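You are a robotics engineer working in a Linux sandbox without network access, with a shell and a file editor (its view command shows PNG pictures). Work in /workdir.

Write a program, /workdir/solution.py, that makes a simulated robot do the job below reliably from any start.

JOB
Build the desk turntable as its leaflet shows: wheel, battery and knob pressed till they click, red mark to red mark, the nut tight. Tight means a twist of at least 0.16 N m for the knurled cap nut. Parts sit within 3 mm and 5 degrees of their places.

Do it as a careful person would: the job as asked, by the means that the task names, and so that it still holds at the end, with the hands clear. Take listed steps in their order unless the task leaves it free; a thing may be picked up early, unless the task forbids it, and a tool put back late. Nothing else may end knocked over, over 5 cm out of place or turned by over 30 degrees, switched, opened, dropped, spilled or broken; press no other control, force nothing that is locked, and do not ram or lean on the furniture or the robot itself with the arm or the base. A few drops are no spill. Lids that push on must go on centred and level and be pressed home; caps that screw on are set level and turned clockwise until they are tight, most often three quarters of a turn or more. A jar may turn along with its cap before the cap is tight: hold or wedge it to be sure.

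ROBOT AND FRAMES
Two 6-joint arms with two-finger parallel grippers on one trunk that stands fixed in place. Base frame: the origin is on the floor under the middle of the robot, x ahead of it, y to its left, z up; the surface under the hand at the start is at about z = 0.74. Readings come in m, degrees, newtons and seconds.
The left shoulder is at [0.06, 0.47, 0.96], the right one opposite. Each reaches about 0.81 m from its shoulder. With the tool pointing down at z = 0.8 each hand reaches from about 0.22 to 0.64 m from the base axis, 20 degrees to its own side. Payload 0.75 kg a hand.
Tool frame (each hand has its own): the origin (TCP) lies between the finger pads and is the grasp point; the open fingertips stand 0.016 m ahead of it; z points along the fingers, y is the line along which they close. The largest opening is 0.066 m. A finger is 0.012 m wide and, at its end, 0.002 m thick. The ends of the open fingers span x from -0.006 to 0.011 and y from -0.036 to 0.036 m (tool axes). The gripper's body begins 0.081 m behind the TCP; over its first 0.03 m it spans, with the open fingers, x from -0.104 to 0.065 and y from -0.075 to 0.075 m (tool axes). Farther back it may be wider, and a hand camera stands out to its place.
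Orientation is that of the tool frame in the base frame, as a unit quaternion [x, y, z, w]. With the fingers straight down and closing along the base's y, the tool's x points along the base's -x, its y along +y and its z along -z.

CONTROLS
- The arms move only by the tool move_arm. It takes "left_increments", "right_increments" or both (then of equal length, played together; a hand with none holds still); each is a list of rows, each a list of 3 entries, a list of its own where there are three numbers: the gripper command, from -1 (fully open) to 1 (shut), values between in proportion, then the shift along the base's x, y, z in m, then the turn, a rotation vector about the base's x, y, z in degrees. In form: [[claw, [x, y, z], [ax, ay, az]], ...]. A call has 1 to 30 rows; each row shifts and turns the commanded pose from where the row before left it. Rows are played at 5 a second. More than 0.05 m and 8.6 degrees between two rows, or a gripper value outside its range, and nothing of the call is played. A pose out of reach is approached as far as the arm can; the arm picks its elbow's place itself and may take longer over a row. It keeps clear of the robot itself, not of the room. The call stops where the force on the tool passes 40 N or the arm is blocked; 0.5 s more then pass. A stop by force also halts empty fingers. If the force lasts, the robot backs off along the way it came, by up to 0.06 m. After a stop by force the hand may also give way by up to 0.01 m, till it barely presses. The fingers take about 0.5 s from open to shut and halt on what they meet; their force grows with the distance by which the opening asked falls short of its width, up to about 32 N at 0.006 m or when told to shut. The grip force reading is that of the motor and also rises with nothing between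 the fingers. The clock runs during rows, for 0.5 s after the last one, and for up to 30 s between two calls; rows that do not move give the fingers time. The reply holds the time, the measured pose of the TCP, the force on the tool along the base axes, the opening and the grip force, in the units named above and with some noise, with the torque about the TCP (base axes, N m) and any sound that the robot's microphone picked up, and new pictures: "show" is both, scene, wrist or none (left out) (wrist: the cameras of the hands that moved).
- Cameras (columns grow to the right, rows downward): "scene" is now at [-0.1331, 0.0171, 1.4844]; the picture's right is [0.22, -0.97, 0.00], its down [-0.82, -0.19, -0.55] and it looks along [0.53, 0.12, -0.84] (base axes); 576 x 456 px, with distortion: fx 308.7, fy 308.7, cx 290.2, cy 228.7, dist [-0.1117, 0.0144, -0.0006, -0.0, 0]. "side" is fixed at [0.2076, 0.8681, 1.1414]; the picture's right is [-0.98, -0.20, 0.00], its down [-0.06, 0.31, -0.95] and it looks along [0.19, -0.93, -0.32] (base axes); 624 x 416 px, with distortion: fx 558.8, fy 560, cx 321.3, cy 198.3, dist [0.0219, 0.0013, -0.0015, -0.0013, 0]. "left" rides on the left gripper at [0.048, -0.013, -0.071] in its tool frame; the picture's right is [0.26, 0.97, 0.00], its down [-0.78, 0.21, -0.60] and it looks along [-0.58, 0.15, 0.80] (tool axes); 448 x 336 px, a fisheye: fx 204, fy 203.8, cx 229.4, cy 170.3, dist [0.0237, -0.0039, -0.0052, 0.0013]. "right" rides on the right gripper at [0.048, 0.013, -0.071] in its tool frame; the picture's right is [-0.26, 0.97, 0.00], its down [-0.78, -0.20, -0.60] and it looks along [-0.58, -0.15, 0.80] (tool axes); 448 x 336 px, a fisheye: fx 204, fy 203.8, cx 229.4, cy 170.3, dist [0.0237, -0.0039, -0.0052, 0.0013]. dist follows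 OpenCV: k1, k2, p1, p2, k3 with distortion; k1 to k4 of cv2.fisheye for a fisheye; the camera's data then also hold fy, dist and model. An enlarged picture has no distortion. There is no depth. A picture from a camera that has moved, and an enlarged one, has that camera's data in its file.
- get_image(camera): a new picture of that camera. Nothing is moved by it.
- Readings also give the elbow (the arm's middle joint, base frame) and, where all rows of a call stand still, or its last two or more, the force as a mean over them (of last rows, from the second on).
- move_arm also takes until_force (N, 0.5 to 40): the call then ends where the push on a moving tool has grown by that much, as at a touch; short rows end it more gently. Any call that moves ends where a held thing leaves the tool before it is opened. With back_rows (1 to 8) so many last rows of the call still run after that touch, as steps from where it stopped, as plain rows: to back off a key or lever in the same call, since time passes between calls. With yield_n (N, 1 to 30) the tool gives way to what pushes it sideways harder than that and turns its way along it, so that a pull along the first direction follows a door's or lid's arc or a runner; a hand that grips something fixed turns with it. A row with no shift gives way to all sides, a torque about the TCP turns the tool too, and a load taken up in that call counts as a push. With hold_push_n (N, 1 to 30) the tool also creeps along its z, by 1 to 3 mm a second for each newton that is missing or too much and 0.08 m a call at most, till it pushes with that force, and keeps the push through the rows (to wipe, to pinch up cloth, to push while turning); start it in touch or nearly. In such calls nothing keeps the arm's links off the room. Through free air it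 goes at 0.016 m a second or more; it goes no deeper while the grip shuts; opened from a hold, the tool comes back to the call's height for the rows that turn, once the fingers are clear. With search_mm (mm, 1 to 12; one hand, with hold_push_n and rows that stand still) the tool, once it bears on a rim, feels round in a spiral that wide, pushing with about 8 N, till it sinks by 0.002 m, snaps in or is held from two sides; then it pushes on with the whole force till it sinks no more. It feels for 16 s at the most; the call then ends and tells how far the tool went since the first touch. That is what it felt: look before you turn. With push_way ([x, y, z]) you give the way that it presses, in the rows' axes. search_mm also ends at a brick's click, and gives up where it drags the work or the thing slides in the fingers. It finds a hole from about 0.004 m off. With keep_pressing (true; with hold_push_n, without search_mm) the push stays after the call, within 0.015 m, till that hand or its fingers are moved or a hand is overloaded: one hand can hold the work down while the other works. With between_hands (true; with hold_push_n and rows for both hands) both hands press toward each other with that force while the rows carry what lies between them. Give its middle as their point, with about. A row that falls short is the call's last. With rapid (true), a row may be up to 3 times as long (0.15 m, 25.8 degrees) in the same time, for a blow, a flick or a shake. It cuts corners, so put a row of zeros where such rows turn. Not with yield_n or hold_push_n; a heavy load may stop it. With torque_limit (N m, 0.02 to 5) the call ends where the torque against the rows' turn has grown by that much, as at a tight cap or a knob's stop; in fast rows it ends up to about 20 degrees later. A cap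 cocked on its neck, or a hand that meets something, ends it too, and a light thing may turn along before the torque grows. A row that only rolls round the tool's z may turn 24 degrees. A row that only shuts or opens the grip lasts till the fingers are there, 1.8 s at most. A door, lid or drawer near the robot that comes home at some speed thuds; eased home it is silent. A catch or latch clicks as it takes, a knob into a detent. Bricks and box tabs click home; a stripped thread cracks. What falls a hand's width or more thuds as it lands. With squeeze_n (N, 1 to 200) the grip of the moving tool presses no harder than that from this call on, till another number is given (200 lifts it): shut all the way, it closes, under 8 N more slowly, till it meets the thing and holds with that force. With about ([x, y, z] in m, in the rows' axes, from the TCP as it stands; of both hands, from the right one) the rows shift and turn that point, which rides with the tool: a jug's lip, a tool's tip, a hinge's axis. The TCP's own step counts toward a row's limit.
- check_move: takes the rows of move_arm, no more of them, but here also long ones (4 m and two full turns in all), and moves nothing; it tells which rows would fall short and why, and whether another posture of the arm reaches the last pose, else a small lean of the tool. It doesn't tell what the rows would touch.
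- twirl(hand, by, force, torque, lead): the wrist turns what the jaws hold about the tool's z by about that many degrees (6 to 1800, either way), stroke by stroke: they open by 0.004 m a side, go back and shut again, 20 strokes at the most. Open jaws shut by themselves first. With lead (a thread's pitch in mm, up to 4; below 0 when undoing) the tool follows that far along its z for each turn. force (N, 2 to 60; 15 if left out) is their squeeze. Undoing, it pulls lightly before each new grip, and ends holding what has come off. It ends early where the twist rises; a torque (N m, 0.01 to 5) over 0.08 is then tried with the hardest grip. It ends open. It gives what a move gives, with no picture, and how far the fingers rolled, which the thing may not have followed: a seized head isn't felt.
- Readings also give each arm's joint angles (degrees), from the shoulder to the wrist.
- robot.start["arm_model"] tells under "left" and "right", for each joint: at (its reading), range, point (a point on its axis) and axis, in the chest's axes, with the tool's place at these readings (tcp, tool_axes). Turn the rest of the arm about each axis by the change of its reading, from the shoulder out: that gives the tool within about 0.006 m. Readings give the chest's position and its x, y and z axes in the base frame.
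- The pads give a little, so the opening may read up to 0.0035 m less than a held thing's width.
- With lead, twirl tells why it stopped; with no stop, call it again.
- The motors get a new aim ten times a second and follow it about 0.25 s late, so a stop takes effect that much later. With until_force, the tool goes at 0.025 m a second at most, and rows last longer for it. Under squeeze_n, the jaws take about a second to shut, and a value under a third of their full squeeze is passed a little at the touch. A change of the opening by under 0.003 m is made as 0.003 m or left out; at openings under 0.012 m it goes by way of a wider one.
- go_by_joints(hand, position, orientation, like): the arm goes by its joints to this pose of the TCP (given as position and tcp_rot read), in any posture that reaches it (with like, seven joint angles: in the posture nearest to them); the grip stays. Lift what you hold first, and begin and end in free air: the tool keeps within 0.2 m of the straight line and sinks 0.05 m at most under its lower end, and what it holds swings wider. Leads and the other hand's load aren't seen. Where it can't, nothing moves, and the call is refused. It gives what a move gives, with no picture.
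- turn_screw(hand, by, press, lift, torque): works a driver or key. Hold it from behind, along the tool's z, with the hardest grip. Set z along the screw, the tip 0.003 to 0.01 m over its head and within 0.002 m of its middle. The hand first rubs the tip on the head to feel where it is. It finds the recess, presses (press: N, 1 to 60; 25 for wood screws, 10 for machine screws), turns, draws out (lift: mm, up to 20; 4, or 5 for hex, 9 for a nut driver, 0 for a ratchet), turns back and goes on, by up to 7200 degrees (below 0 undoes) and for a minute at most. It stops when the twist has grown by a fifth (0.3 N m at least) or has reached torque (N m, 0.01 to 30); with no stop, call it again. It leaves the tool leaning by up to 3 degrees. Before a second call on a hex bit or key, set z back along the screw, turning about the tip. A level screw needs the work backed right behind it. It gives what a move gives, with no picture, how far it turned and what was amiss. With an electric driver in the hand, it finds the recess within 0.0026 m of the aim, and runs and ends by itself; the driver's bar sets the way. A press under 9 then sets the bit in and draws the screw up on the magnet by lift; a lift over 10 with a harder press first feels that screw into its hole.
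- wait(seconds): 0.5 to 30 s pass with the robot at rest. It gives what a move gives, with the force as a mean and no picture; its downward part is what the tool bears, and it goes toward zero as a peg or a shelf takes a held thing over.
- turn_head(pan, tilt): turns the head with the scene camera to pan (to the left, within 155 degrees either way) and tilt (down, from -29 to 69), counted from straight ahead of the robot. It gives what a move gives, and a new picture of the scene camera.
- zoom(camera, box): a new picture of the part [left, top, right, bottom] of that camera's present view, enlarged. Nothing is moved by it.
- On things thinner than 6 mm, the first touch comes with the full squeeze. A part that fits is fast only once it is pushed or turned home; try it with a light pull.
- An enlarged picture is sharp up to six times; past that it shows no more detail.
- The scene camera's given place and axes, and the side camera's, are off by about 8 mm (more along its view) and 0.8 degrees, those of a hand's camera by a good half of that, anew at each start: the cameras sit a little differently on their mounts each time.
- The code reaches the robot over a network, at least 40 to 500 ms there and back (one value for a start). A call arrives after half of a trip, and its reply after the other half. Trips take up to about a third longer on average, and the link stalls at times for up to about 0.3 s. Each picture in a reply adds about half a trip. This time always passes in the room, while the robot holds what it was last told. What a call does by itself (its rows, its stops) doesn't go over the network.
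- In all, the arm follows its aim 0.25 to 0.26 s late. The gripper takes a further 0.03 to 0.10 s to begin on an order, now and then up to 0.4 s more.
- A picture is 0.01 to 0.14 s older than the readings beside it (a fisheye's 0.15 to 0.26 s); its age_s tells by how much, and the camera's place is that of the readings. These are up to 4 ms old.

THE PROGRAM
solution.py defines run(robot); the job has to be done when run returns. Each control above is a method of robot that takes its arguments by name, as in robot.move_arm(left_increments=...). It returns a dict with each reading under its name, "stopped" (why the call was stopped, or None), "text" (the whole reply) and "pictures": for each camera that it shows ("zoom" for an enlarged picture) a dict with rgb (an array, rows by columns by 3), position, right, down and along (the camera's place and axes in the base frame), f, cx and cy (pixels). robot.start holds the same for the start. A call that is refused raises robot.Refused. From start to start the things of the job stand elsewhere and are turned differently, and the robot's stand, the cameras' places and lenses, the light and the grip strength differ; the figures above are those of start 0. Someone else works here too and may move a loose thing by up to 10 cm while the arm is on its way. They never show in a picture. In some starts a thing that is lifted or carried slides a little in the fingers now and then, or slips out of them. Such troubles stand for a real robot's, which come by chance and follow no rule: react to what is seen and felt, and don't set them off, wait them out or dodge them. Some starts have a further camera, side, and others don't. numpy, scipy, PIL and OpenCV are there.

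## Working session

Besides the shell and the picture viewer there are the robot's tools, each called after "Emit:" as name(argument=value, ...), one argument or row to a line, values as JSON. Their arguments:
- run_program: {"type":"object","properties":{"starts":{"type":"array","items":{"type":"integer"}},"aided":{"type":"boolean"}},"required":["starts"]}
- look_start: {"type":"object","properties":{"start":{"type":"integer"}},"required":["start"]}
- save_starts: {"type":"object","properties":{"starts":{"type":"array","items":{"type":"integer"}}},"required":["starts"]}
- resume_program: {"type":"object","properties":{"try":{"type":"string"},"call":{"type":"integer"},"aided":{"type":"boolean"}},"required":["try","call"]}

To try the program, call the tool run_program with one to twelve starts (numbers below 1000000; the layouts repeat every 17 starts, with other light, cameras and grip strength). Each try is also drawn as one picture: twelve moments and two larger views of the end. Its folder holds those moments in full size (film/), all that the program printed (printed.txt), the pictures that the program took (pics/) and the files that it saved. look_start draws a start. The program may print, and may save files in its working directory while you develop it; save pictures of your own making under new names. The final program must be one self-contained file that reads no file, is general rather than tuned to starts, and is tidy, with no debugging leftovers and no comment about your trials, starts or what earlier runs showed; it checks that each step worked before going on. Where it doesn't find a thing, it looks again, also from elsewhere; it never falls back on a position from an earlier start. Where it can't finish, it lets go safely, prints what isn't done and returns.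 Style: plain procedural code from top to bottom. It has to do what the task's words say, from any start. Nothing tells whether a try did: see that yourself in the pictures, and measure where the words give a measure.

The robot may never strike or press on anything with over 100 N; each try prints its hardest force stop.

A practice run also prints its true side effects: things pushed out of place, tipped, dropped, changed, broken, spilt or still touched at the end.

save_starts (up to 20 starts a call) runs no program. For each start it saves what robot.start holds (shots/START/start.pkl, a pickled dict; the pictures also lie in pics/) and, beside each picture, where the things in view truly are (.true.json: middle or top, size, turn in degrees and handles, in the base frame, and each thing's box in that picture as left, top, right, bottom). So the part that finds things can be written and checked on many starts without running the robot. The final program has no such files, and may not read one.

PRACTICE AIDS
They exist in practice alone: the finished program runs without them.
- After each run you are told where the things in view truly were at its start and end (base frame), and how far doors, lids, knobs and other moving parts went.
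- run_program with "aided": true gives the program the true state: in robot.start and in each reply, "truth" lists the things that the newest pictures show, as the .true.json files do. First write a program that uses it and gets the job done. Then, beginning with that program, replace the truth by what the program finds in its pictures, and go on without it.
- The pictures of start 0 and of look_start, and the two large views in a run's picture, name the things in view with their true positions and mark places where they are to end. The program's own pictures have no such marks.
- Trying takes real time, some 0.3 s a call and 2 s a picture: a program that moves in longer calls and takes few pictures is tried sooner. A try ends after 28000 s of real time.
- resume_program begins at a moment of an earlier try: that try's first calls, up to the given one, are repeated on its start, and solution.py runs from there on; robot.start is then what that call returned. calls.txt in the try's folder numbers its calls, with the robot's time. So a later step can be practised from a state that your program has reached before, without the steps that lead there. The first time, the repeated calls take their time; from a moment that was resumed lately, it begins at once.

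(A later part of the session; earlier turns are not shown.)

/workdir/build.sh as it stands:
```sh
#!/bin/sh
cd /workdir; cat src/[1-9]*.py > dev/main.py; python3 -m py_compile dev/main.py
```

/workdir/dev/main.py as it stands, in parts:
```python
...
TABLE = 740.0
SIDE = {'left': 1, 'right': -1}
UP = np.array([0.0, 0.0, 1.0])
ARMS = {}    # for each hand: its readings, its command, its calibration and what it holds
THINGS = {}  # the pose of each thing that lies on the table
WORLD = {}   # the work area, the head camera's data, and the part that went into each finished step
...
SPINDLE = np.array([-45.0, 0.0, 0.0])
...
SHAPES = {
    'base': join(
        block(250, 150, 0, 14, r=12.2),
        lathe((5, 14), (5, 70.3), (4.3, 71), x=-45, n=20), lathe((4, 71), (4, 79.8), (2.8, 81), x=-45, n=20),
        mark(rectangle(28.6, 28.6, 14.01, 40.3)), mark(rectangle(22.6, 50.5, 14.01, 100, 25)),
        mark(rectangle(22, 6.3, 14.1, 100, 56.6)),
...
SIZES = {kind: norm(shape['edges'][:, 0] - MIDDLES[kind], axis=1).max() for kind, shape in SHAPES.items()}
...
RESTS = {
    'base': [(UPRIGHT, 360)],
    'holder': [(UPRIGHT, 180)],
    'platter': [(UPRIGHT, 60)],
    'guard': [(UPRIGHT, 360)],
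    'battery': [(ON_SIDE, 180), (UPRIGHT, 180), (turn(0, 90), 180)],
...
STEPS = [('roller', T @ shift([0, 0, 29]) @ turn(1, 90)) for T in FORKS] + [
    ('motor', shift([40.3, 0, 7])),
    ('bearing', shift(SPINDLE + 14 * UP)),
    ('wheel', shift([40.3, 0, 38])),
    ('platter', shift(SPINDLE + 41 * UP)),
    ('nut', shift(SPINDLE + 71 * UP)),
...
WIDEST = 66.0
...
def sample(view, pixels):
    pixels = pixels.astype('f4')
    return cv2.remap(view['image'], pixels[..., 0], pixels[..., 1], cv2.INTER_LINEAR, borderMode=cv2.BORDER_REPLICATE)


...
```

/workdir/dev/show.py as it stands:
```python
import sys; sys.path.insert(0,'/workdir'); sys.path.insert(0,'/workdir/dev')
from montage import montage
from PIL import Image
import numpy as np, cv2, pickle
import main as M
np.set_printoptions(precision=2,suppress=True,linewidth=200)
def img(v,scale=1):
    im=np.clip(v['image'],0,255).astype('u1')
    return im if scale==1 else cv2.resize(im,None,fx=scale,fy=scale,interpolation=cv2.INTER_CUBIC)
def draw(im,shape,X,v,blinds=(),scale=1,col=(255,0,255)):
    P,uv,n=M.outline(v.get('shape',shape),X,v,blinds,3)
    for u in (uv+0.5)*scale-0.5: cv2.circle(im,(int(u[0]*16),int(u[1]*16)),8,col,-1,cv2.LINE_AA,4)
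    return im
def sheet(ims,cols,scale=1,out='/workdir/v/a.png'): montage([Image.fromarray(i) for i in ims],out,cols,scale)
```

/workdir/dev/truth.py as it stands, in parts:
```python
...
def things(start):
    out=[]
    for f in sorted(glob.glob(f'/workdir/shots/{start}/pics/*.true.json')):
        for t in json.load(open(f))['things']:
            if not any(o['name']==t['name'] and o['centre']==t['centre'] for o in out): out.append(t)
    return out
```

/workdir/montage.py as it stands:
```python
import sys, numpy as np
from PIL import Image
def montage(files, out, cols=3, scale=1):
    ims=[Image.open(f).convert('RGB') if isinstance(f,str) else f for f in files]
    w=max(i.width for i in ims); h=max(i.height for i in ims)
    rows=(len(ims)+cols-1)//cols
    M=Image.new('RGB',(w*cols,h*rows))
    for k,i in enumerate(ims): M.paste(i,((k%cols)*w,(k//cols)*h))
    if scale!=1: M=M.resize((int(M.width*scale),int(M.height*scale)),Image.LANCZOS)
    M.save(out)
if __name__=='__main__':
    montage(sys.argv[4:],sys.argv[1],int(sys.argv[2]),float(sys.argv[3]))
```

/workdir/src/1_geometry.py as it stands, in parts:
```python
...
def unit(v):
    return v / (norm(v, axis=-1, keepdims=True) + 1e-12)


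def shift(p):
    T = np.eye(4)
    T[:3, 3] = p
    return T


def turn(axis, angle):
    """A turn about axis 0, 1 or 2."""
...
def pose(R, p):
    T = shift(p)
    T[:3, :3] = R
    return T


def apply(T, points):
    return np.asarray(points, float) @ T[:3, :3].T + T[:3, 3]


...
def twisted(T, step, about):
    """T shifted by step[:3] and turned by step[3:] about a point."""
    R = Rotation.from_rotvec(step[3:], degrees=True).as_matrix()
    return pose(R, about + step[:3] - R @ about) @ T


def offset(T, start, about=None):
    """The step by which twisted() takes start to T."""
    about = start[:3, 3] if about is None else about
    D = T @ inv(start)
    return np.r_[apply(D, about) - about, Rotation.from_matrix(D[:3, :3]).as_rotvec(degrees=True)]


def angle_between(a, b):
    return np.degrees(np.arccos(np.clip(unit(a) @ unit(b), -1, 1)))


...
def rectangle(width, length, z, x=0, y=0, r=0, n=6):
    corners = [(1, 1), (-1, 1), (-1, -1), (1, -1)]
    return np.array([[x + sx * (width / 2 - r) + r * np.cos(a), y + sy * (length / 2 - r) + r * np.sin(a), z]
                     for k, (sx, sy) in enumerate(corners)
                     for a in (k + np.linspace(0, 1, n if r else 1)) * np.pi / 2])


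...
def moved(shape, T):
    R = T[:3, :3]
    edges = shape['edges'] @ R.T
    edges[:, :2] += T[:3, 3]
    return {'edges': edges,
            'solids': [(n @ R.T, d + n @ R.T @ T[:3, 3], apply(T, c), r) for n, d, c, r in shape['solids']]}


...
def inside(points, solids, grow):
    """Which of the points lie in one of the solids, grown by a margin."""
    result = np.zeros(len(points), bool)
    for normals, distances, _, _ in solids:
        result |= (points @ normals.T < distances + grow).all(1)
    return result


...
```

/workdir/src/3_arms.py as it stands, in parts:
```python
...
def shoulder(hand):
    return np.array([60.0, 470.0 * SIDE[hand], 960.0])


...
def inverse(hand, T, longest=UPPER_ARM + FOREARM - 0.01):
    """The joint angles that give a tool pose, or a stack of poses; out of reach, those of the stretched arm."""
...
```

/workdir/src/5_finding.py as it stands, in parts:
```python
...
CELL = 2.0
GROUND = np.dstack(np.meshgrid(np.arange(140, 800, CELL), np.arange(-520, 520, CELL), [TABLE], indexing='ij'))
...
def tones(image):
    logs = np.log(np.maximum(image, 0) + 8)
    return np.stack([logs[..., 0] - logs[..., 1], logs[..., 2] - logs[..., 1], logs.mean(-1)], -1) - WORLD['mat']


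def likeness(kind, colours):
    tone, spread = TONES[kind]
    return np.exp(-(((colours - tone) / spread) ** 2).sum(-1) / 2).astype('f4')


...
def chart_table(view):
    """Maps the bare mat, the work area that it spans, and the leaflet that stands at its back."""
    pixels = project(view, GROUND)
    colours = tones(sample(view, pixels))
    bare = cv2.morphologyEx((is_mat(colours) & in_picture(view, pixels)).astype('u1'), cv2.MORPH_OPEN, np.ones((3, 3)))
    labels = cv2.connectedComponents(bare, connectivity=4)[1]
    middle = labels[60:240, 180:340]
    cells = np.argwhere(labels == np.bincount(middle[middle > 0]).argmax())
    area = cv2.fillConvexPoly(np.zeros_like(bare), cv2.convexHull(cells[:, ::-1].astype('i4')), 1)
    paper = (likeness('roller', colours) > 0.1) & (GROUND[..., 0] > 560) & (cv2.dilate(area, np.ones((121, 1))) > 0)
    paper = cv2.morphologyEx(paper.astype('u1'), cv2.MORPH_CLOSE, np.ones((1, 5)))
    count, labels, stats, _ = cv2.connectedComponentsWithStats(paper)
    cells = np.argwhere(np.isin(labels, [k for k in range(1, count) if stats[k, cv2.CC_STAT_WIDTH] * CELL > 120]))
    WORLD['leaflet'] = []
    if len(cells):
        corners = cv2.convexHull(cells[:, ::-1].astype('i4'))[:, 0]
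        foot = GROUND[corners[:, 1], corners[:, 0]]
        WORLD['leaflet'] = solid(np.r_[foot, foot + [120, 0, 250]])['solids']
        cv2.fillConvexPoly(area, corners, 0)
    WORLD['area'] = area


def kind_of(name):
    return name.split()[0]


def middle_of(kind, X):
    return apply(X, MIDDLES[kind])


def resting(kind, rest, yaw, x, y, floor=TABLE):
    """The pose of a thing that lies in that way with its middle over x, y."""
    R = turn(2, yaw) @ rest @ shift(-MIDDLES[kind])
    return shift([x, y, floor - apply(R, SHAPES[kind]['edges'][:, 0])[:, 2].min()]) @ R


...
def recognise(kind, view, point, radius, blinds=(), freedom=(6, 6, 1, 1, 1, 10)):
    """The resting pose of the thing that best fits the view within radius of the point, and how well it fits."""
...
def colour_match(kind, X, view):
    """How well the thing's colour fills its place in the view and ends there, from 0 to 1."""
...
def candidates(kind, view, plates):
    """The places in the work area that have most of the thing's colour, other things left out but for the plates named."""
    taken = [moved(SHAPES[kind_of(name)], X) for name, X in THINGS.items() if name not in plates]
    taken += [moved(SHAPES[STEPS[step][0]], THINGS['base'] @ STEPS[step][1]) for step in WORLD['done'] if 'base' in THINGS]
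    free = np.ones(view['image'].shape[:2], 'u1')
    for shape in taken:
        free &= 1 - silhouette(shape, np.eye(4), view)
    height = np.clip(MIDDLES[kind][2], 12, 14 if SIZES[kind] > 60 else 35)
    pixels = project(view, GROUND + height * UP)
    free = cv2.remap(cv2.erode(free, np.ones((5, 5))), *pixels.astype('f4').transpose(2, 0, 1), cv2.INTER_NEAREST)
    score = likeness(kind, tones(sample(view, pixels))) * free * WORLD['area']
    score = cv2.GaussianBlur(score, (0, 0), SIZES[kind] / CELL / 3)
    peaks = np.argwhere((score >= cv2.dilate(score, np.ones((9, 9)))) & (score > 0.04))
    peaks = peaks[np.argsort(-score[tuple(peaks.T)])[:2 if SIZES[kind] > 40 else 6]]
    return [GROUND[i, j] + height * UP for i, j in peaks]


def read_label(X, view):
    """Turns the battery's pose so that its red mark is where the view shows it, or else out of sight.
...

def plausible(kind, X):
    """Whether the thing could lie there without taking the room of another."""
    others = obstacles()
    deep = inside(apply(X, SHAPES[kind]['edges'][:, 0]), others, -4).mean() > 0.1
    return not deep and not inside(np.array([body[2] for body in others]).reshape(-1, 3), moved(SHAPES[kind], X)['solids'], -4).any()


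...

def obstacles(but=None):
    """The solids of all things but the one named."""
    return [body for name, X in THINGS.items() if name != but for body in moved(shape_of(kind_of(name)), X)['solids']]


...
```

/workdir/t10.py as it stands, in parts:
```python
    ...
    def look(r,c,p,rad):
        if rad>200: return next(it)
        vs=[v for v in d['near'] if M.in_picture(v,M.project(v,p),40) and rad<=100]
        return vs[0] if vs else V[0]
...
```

View /workdir/v/a.png

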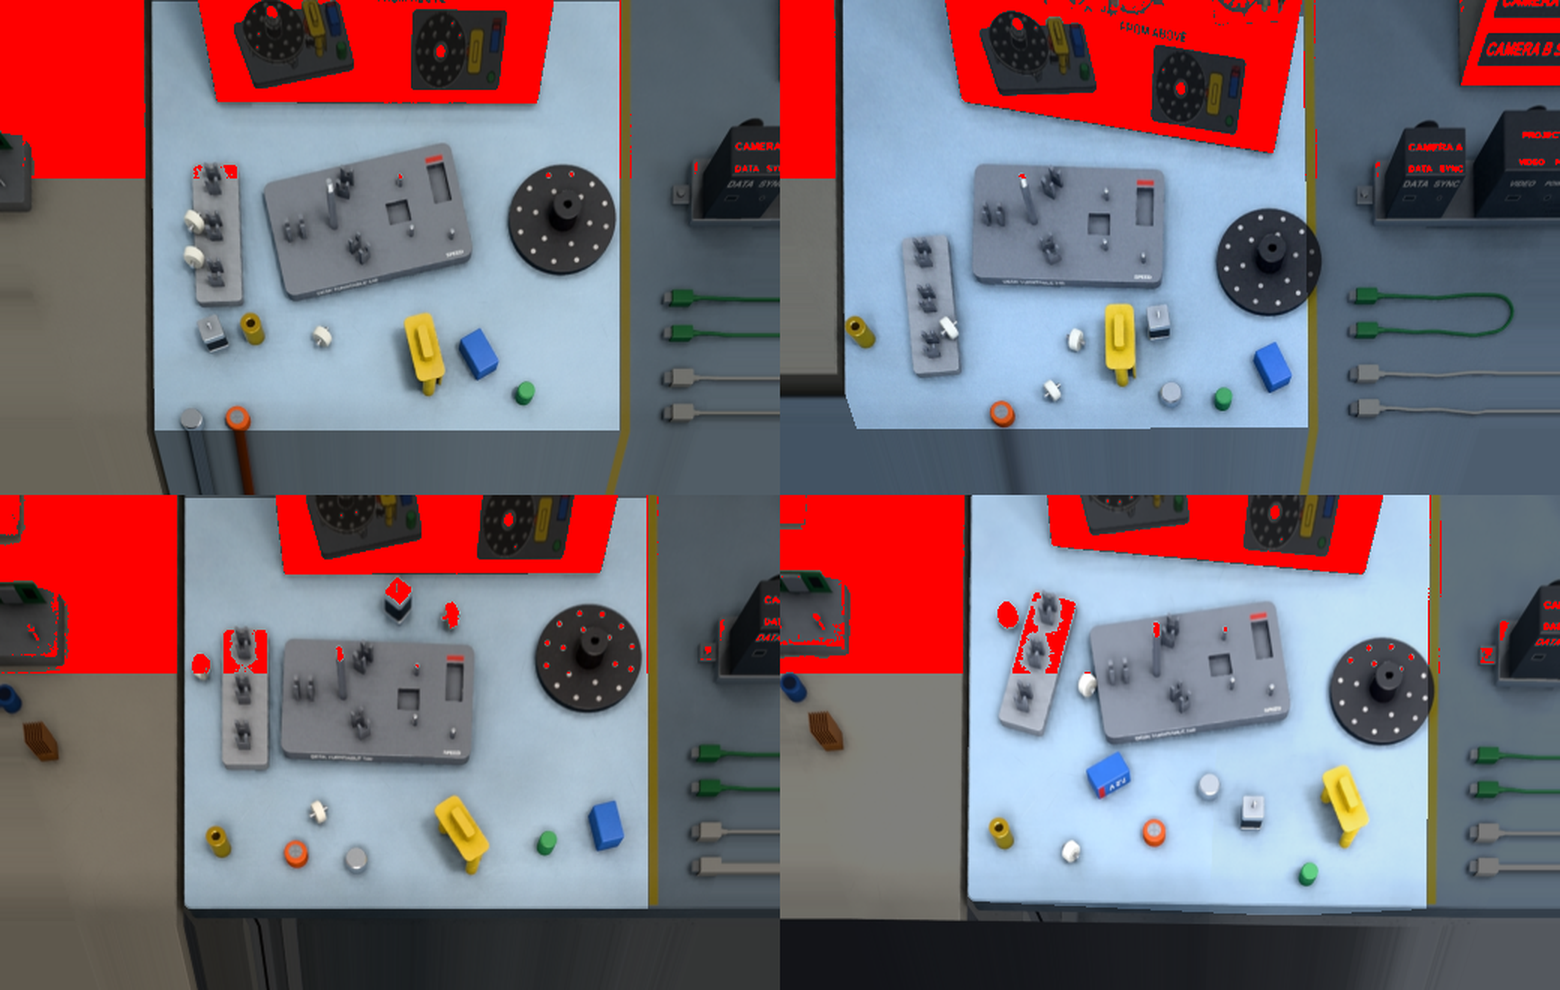

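```bash
cd /workdir && python3 - <<'E'
p='src/5_finding.py'; s=open(p).read()
old=s[s.index('def plausible('):s.index('def obstacles(')]
new='''def cell_of(points):
    """The row and the column of GROUND under each point."""
    cells = np.round((points[..., :2] - GROUND[0, 0, :2]) / CELL).astype(int)
    return tuple(np.moveaxis(np.clip(cells, 0, np.array(GROUND.shape[:2]) - 1), -1, 0))


def plausible(kind, X):
    """Whether the thing could lie there: in the work area, and not in the room of another."""
    others = obstacles()
    middles = np.array([body[2] for body in others]).reshape(-1, 3)
    return (WORLD['area'][cell_of(middle_of(kind, X))] and not inside(middles, moved(SHAPES[kind], X)['solids'], -4).any()
            and inside(apply(X, SHAPES[kind]['edges'][:, 0]), others, -4).mean() < 0.1)


def search(robot, name, view):
    """Looks for a thing on the mat and on the plates, and closely at the likeliest places."""
    kind = kind_of(name)
    trials = []
    for point in np.unique(candidates(kind, view, ()) + candidates(kind, view, ('base', 'holder')), axis=0):
        X, quality = recognise(kind, view, point, 0.6 * SIZES[kind])
        trials.append((quality * colour_match(kind, X, view), X))
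    for score, X in sorted(trials, key=lambda trial: -trial[0]):
        if score > 0.25 and plausible(kind, X):
            close = look(robot, 'scene', middle_of(kind, X), max(SIZES[kind], 100))
            X, quality = recognise(kind, close, middle_of(kind, X), 8, obstacles())
            if quality * colour_match(kind, X, close) > 0.35 and plausible(kind, X):
                THINGS[name] = read_label(X, close)[0] if kind == 'battery' else X
                return


'''
s=s.replace(old,new)
s=s.replace("""    WORLD['area'] = area
""","""    WORLD['area'], WORLD['bare'] = area, bare & area
""")
s=s.replace("""    score = likeness(kind, tones(sample(view, pixels))) * free * WORLD['area']
""","""    score = likeness(kind, tones(sample(view, pixels))) * free * cv2.erode(WORLD['area'], np.ones((7, 7)))
""")
s=s.replace("""
def plausible""","""
def plausible""")
open(p,'w').write(s)
E
cat > src/6_planning.py <<'E'
# ---------------------------------------------------------------- planning

PINCH = np.array([2.5, 0.0, 11.0])   # where the pads take hold, in the tool's frame
PLAY = 14.0                          # how much wider than a part the jaws open round it
ROUND = ('roller', 'bearing', 'wheel', 'platter', 'nut', 'knob')


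def spins(count):
    return np.array([turn(2, a) for a in np.arange(count) * 360 / count])


# The turns that leave a part as good as it was.
SYMMETRIES = {kind: spins(24 if kind in ROUND else 4 if kind == 'motor' else 1) for kind in SHAPES}
SYMMETRIES['roller'] = np.concatenate([spins(24), turn(1, 180) @ spins(24)])

# Where a part may be pinched (the fingers close along y of that frame), its width there, and what that costs.
HOLDS = {
    'base': [(shift(SPINDLE + 48 * UP) @ S, 10, 0) for S in spins(24)],
    'roller': [(np.eye(4), 24, 0), (turn(0, 90), 25.4, 1)],
    'motor': [(shift(18 * UP), 28, 0)] + [(shift(38 * UP) @ turn(2, a), 5, 3) for a in (22.5, 45, 67.5)],
    'bearing': [(shift(16 * UP), 26, 0)],
    'wheel': [(shift(9.5 * UP), 30, 0)],
    'platter': [(shift(20 * UP), 36, 0)],
    'nut': [(shift(10 * UP), 28, 0)],
    'guard': [(shift(53 * UP) @ S, width, cost) for S, width, cost in zip(spins(4), (40, 12) * 2, (0.5, 0) * 2)],
    'knob': [(shift(12 * UP), 22, 0)],
    'battery': [(shift(18 * UP) @ S, width, 0) for S, width in zip(spins(4), (50, 22) * 2)]
    + [(shift(15 * UP) @ turn(0, a), 30, 0) for a in (90, -90)],
}

# A grip is the tool's pose in the part's frame, the part's width, and the grip's cost.
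GRIPS = {kind: [(H @ turn(1, pitch) @ shift(-PINCH), width, cost) for H, width, cost in holds
                for pitch in np.arange(0, 360, 7.5)] for kind, holds in HOLDS.items()}


def hand_points(opening):
    """Points over the fingers, the hand's camera and the face of the gripper's body."""
    finger = [[x, opening / 2 + y, z] for z in np.r_[17, np.arange(13, -81, -6)]
              for x in np.linspace(np.interp(z, [-45, -35, 17], [-24, -20, -2.5]),
                                   np.interp(z, [-45, -30, 17], [28, 21, 7.8]), 4 if z > -10 else 8)
              for y in (np.interp(z, [-35, 17], [5, 0]), np.interp(z, [-35, 17], [26, 2]))]
    body = [[x, y, -78] for x in np.linspace(-107, 68, 21) for y in np.linspace(-78, 78, 19) if abs(x) < 40 or abs(y) < 40]
    camera = [[x, y, -61] for x in (38, 48, 58) for y in np.linspace(-24, 24, 7)]
    return np.concatenate([finger, np.array(finger) * [1, -1, 1], body, camera])


def relief(solids):
    """The height of the solids' tops over each cell of the table."""
    heights = np.full(GROUND.shape[:2], TABLE, 'f4')
    for normals, distances, middle, radius in solids:
        (top, left), (bottom, right) = cell_of(middle - radius), cell_of(middle + radius)
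        box = np.s_[top:bottom + 1, left:right + 1]
        rise = np.where(np.abs(normals[:, 2]) < 1e-4, 1e-4, normals[:, 2])
        z = (distances + 1 - GROUND[box][..., :2] @ normals[:, :2].T) / rise
        roof, floor = z[..., rise > 0].min(-1), z[..., rise < 0].max(-1)
        heights[box] = np.maximum(heights[box], np.where(roof > floor, roof, 0))
    return heights


def reliefs(but):
    """The heights round a part that is to be handled, with no margin and with two wider ones."""
    heights = relief(obstacles(but) + WORLD['leaflet'])
    return [cv2.dilate(heights, cv2.getStructuringElement(cv2.MORPH_ELLIPSE, (size, size))) for size in (1, 5, 9)]


def strain(hand, tools):
    """How awkward each tool pose is for the arm; infinite where it is out of reach."""
    _, _, elbow, roll, pitch, spin = np.abs(inverse(hand, tools) - ARMS[hand]['zero']).T
    tilt = np.degrees(np.arccos(np.clip(-tools[:, 2, 2], -1, 1)))
    cost = ((tilt / 40) ** 2 + (np.maximum(70 - elbow, 0) / 25) ** 2 + (roll / 120) ** 2 + (spin / 160) ** 4
            + (np.maximum(35 - pitch, 0) / 20) ** 2 + 15 * tools[:, 2, 1] ** 2)
    return np.where((elbow > 32) & (elbow < 150) & (roll < 120) & (pitch > 15) & (pitch < 115) & (spin < 160), cost, np.inf)


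def crowding(tools, width, heights):
    """How near the open hand comes to other things at each tool pose; infinite where it would touch."""
    points = hand_points(min(width + PLAY, WIDEST)) @ tools[:, :3, :3].transpose(0, 2, 1) + tools[:, None, :3, 3]
    cells = cell_of(points)
    touch, near, nearish = [(points[..., 2] < level[cells] + gap).any(1) for level, gap in zip(heights, (0.5, 1.5, 2))]
    return np.where(touch, np.inf, 2 * near + 0.5 * nearish)


def levelled(kind, X):
    """A round part's pose, turned about its axis so that its y lies level."""
    if kind not in ROUND or abs(X[2, 2]) > 0.99:
        return X
    y = unit(np.cross(UP, X[:3, 2]))
    return pose(np.c_[np.cross(y, X[:3, 2]), y, X[:3, 2]], X[:3, 3])


def options(kind, X, heights, steepest=61):
    """For each hand and grip: the least cost of holding the part at pose X, and the tool's pose for it."""
    grips, widths, costs = map(np.array, zip(*GRIPS[kind]))
    tools = levelled(kind, X) @ SYMMETRIES[kind] @ grips[:, None]
    usable = (-tools[..., 2, 2] > np.cos(np.radians(steepest))) & (np.abs(tools[..., 2, 1]) < 0.3)
    cost = np.full((2,) + usable.shape, np.inf)
    if usable.any():
        cost[:, usable] = [strain(hand, tools[usable]) for hand in SIDE]
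    for width in set(widths):
        chosen = np.isfinite(cost).any(0) & (widths == width)[:, None]
        cost[:, chosen] += crowding(tools[chosen], width, heights)
    return (cost.min(2) + costs).ravel(), tools[np.arange(len(grips)), cost.argmin(2)].reshape(-1, 4, 4)


def free_spots(name, heights, shunned):
    """A few places with room for the part and the fingers, spread over the arms' easy reach."""
    kind = kind_of(name)
    free = (heights[0] <= TABLE) & (WORLD['area'] > 0) & ~shunned
    room = cv2.distanceTransform(free.astype('u1'), cv2.DIST_L2, 5) * CELL - SIZES[kind]
    cost = np.where(room > 12, np.maximum(36 - room, 0) * 8, np.inf)
    spots = []
    for x, y in ((300, 0), (310, 200), (310, -200), (430, 200), (430, -200)):
        total = cost + norm(GROUND[..., :2] - [x, y], axis=2)
        best = np.unravel_index(total.argmin(), total.shape)
        if np.isfinite(total[best]):
            spots.append(GROUND[best])
    return spots


def waypoints(name, heights, shunned):
    """The poses in which the part could be set down for the time being."""
    kind = kind_of(name)
    rests = RESTS[kind][:2 if kind in ('battery', 'roller') else 1]
    rests += RESTS[kind][2:] if kind in ROUND and kind != 'roller' and THINGS[name][2, 2] < -0.5 else []
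    return [resting(kind, rest, yaw, x, y) for x, y, _ in free_spots(name, heights, shunned) for rest, period in rests
            for yaw in np.arange(0, {'battery': 360, 'platter': 1}.get(kind, period or 1), 30)]


def plan(name, seat, shunned=None):
    """The next move that takes a part toward its seat; with cells to shun, out of them to a place on the way.
    Returns the hand, the grip, the tool's poses at both ends, and the place on the table unless it is the seat."""
    kind, heights = kind_of(name), reliefs(but=name)
    pick, pick_tools = options(kind, THINGS[name], heights)
    put, put_tools = options(kind, seat, heights, steepest=3 if kind == 'nut' else 47)
    ends = [(put if shunned is None else put + np.inf, put_tools, None)]
    if np.min(pick + ends[0][0]) > 5:
        places = waypoints(name, heights, np.zeros(heights[0].shape, bool) if shunned is None else shunned)
        stops = [options(kind, X, heights) for X in places]
        costs = np.array([cost for cost, _ in stops]).reshape(-1, len(put))
        onward = put
        for _ in range(3):
            remaining = np.minimum((costs + onward).min(1), 60) + 3
            onward = np.minimum(put, (costs + remaining[:, None]).min(0, initial=np.inf))
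        ends += [(cost + rest, tools, X) for (cost, tools), rest, X in zip(stops, remaining, places)]
    cost, tools, place = min(ends, key=lambda end: np.min(pick + end[0]))
    best = np.argmin(pick + cost)
    if not np.isfinite(pick + cost)[best]:
        return None
    hand, grip = divmod(best, len(GRIPS[kind]))
    return {'hand': list(SIDE)[hand], 'grip': GRIPS[kind][grip][0], 'width': GRIPS[kind][grip][1],
            'pick': pick_tools[best], 'put': tools[best], 'place': place, 'cost': (pick + cost)[best]}


def footprint(poses, margin):
    """The cells that the base sweeps between these poses."""
    corners = np.concatenate([apply(X, rectangle(250 + 2 * margin, 150 + 2 * margin, 0, r=12 + margin)) for X in poses])
    hull = cv2.convexHull(np.c_[cell_of(corners)[::-1]].astype('i4'))
    return cv2.fillConvexPoly(np.zeros(GROUND.shape[:2], 'u1'), hull, 1) > 0


def in_the_way(cells):
    return [name for name, X in THINGS.items()
            if name != 'base' and cells[cell_of(apply(X, SHAPES[kind_of(name)]['edges'][:, 0]))].any()]


def awkwardness(X):
    """How hard the seats of a base at pose X are to reach for the nearer arm, the nut's above all."""
    seats = np.array([apply(X, seat[:3, 3]) for _, seat in STEPS])
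    reach = np.min([norm((seats - shoulder(hand))[:, :2], axis=1) for hand in SIDE], 0)
    nut = reach[[kind for kind, _ in STEPS].index('nut')]
    return np.sum((np.maximum(reach - 530, 0) / 50) ** 2) + (max(nut - 530, 0) / 15) ** 2


def corridor(X, Y):
    return footprint([X, Y], 2) | footprint([twisted(X, offset(Y, X) * 0.3, X[:3, 3]), Y], 12)


def choose_stand():
    """Where the base should stand: in easy reach, at the end of a straight way with little in it."""
    X = THINGS['base']
    tolls = {'holder': 100, 'platter': 8}
    trials = [(awkwardness(X) - 2, X)]
    for x in range(310, 480, 15):
        for y in range(-120, 200, 15):
            Y = pose(X[:3, :3], [x, y, X[2, 3]])
            if WORLD['area'][footprint([Y], 20)].all():
                trials.append((awkwardness(Y) + sum(tolls.get(name, 1) for name in in_the_way(corridor(X, Y))), Y))
    return min(trials, key=lambda trial: trial[0])[1]


E
./build.sh && python3 t10.py && cat > t12.py <<'E'
# offline planning on the true layouts
import sys,time,json; sys.path.insert(0,'/workdir/dev')
from show import *; from truth import things
N={'turntable base':'base','roller holder':'holder','brass bearing':'bearing','stepper motor':'motor','dotted platter':'platter','wheel guard':'guard','drive wheel':'wheel','knurled cap nut':'nut','battery pack':'battery','speed knob':'knob','roller':'roller'}
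for h in M.SIDE: M.ARMS[h]=dict(zero=np.zeros(6))
def load(s):
    M.THINGS.clear(); W=M.WORLD; W['done']={}; W['leaflet']=[]; k=0; T=things(s)
    line=[t['centre'][1] for t in T if 'plug' in t['name']]; line=max(line)*1000+55 if line else -330
    for t in T:
        if t['name'] not in N: continue
        n=N[t['name']]; c=np.array(t['centre'])*1000
        if n=='roller':
            k+=1; n=f'roller {k}'; rest=M.turn(1,90-t['tilt'])
        else: rest=M.RESTS[n][0][0]
        M.THINGS[n]=M.resting(M.kind_of(n),rest,t['yaw'],c[0],c[1],t['foot_top_z'][0]*1000)
    G=M.GROUND; W['area']=((G[...,0]>220)&(G[...,0]<700)&(G[...,1]>line)&(G[...,1]<line+620)).astype('u1')
def tilt(T): return int(M.angle_between(T[:3,2],-M.UP))
def do(name,seat,shun=None):
    out=''
    for i in range(4):
        p=M.plan(name,seat,shun)
        if p is None: return out+' NONE'
        out+=f" {p['hand'][0]}{tilt(p['pick'])}>{tilt(p['put'])}({p['cost']:.0f})"
        if p['place'] is None: return out
        M.THINGS[name]=p['place']; out+='*'
        if shun is not None: return out
    return out+' LOOP'
if __name__=='__main__':
  for s in map(int,sys.argv[1:]) if sys.argv[1:] else range(17):
    load(s); t=time.time(); X=M.THINGS['base']; Y=M.choose_stand(); C=M.corridor(X,Y)
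    print(s,X[:2,3],'->',Y[:2,3],round(M.awkwardness(Y),1),'missing',[n for n in M.NAMES if n not in M.THINGS])
    o=''
    for n in M.in_the_way(C):
        if n=='holder': o+=' HOLDER'; continue
        seat=[Y@S for k,S in M.STEPS if k==M.kind_of(n)][0]; o+=' '+n+do(n,seat,C|M.footprint([Y],25))
    print('   clear',o); M.THINGS['base']=Y; o=''
    for i,(k,S) in enumerate(M.STEPS):
        ns=[n for n in M.THINGS if M.kind_of(n)==k]
        if not ns: continue
        n=ns[0]; o+=' '+k[:3]+do(n,Y@S); M.WORLD['done'][i]=n; del M.THINGS[n]
    print('   ',o,round(time.time()-t))
E
python3 t12.py
```

```text
18 5.5 missing [] not still []
20 5.7 missing [] not still []
22 5.0 missing [] not still ['roller 3']
30 5.1 missing [] not still []
0 [540.  70.] -> [475. 195.] 0.8 missing ['holder']
   clear  roller 3 l22>20(5)* motor l0>0(3)*
     rol l0>0(1) rol l0>0(3) rol l17>30(1) mot l0>0(0) bea l0>0(0) whe l15>15(0) pla r15>15(6)* l30>30(2) nut l0>0(0) gua l37>37(3) kno l0>0(0) bat l7>7(10)* r45>45(7)* l7>7(0) 4
1 [500.  32.] -> [340.  15.] 0.0 missing []
   clear  roller 2 l0>0(3)* guard r0>0(3)* battery r45>45(7)*
     rol l7>37(4) rol l0>0(0) rol l0>0(6)* l0>0(0) mot l7>7(1) bea l0>0(0) whe l7>7(0) pla r15>15(0) nut l0>0(0) gua r0>0(0) kno r0>0(0) bat r0>0(0) 4
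2 [534.  -6.] -> [ 355. -105.] 0.3 missing ['holder']
   clear  guard l22>22(10)* wheel r7>7(3)* knob r7>7(3)*
     rol l15>15(1) rol r15>15(1) rol l0>15(2) mot l0>0(4)* r15>15(1) bea l15>15(1) whe r0>0(0) pla r7>7(0) nut r0>0(0) gua l7>7(4)* r22>22(1) kno r7>7(0) bat r30>60(7)* r0>0(0) 2
3 [493. 116.] -> [460. 195.] 0.5 missing ['holder']
   clear 
     rol l0>0(0) rol l0>0(0) rol l3>7(0) mot l7>7(0) bea l0>0(0) whe l0>0(0) pla l45>45(5) nut l0>0(0) gua l0>0(0) kno l15>15(0) bat r37>52(7)* l7>7(0) 1
4 [566.   9.] -> [325.  15.] 0.0 missing []
   clear  motor r7>7(3)* guard r7>7(3)* wheel l0>0(3)*
     rol l11>22(2) rol NONE rol l0>0(1) mot r0>0(0) bea l0>0(0) whe l7>7(0) pla r15>15(0) nut r0>0(3) gua r0>0(0) kno r0>0(0) bat r30>60(8)* r0>0(0) 3
5 [517.  10.] -> [ 400. -120.] 0.4 missing []
   clear  guard NONE knob r0>0(3)*
     rol l15>15(1) rol r37>7(6) rol l0>0(63)* l0>0(63)* l0>0(63)* l0>0(63)* LOOP mot r45>45(7) bea l30>30(2) whe r22>22(2) pla r7>7(0) nut r0>0(0) gua NONE kno r0>0(0) bat r7>7(10)* r45>45(6)* r0>0(0) 10
6 [537.   7.] -> [ 325. -120.] 0.0 missing []
   clear  bearing r7>7(4)* motor r22>22(5)* guard r22>22(6)* nut r7>7(3)* knob r22>22(5)*
     rol NONE rol l22>22(2) rol l0>15(2) mot r15>15(1) bea r7>7(0) whe l30>30(4) pla r0>0(0) nut r0>0(0) gua r22>22(1) kno r7>7(0) bat r37>52(6)* r0>0(0) 4
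7 [523. -15.] -> [325.   0.] 0.1 missing []
   clear  roller 1 l15>0(7)* motor l0>0(63)* guard r0>0(3)* wheel l7>7(4)* nut r0>0(4)*
     rol l0>0(0) rol l30>30(3) rol NONE mot l15>15(1) bea l0>0(0) whe l7>7(0) pla r15>15(0) nut r0>0(1) gua r0>0(0) kno r0>0(0) bat r7>7(9)* r45>45(6)* r0>0(0) 5
8 [544. -74.] -> [ 355. -120.] 0.0 missing []
   clear  motor r7>7(3)* nut r7>7(4)* battery r7>7(6)* knob r7>7(3)*
     rol l7>7(0) rol l30>30(2) rol l22>37(4) mot r7>7(0) bea l15>15(1) whe r15>15(2) pla r0>0(0) nut r0>0(0) gua r7>7(0) kno r7>7(0) bat r45>45(6)* r0>0(0) 2
9 [484.  -9.] -> [385.   0.] 1.0 missing []
   clear  roller 1 r0>0(3)* roller 3 l0>0(3)* motor l22>22(5)* guard r0>0(3)*
     rol l7>7(0) rol l7>7(1) rol l0>0(0) mot l22>22(2) bea l0>0(0) whe l15>15(1) pla r15>15(1) nut l0>0(0) gua r0>0(0) kno r0>0(0) bat r30>60(8)* r0>0(0) 5
10 [556. -20.] -> [325. -75.] 0.0 missing ['holder']
   clear  roller 3 l0>0(3)* guard r0>0(3)* nut r7>7(3)* knob r0>0(3)*
     rol l0>0(0) rol l15>15(1) rol l7>7(1) mot l22>22(3) bea l7>7(0) whe l22>22(2) pla r0>0(0) nut r0>0(0) gua r0>0(0) kno r0>0(0) bat r0>0(9)* r45>45(6)* r0>0(0) 4
11 [560.  -1.] -> [340. -75.] 0.0 missing []
   clear  roller 2 l0>0(3)* motor r7>7(3)* nut r15>15(4)*
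     rol NONE rol l22>22(1) rol l7>7(1) mot r0>0(0) bea l7>7(0) whe l22>22(2) pla r0>0(0) nut r0>0(0) gua r0>0(0) kno r0>0(0) bat r7>7(9)* r45>45(6)* r0>0(0) 6
12 [543.   2.] -> [340.   0.] 0.1 missing []
   clear  motor r7>7(3)* guard r0>0(3)* wheel l7>7(4)* nut r0>0(4)*
     rol l0>0(0) rol l7>7(0) rol l0>0(0) mot r7>7(0) bea l0>0(0) whe l7>7(1) pla r7>7(0) nut r0>0(1) gua r0>0(0) kno r22>22(1) bat r37>52(7)* r0>0(0) 2
13 [551. -27.] -> [340. -30.] 0.5 missing []
   clear  roller 3 NONE motor r0>0(3)* wheel r7>7(3)* nut r0>0(3)* battery l0>0(7)*
     rol l0>0(0) rol NONE rol l11>22(5) mot r0>0(0) bea l0>0(0) whe r0>0(0) pla r7>7(0) nut r0>0(0) gua r0>0(0) kno r0>0(0) bat l37>52(8)* r0>0(0) 6
14 [548. -17.] -> [355.  15.] 0.4 missing []
   clear  roller 2 r22>22(4)* wheel l0>0(3)* knob l0>0(3)*
     rol l15>15(1) rol r0>0(0) rol l15>15(2) mot r15>15(1) bea l7>7(0) whe l0>0(0) pla r7>7(0) nut r0>0(0) gua r22>22(2) kno l0>0(0) bat r37>52(7)* l0>0(0) 3
15 [473.  35.] -> [325.  60.] 0.0 missing []
   clear  bearing r7>7(4)* motor r15>15(4)* wheel r0>0(3)*
     rol l0>0(0) rol l7>37(4) rol NONE mot r7>7(0) bea l22>22(1) whe r7>7(0) pla r22>22(1) nut r0>0(8)* l30>30(5)* l0>0(0) gua l0>0(0) kno r0>0(0) bat r45>45(7)* r0>0(0) 3
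16 [536. -21.] -> [ 340. -120.] 0.0 missing []
   clear  roller 1 r7>7(3)* bearing l0>0(4)* guard r22>22(5)* nut r22>22(5)* battery r22>22(7)* knob r0>0(3)*
     rol r7>7(0) rol l30>30(2) rol l7>16(2) mot r15>15(1) bea l15>15(1) whe l37>37(4) pla r0>0(0) nut r0>0(0) gua r22>22(2) kno r0>0(0) bat r45>45(6)* r0>0(0) 4
```

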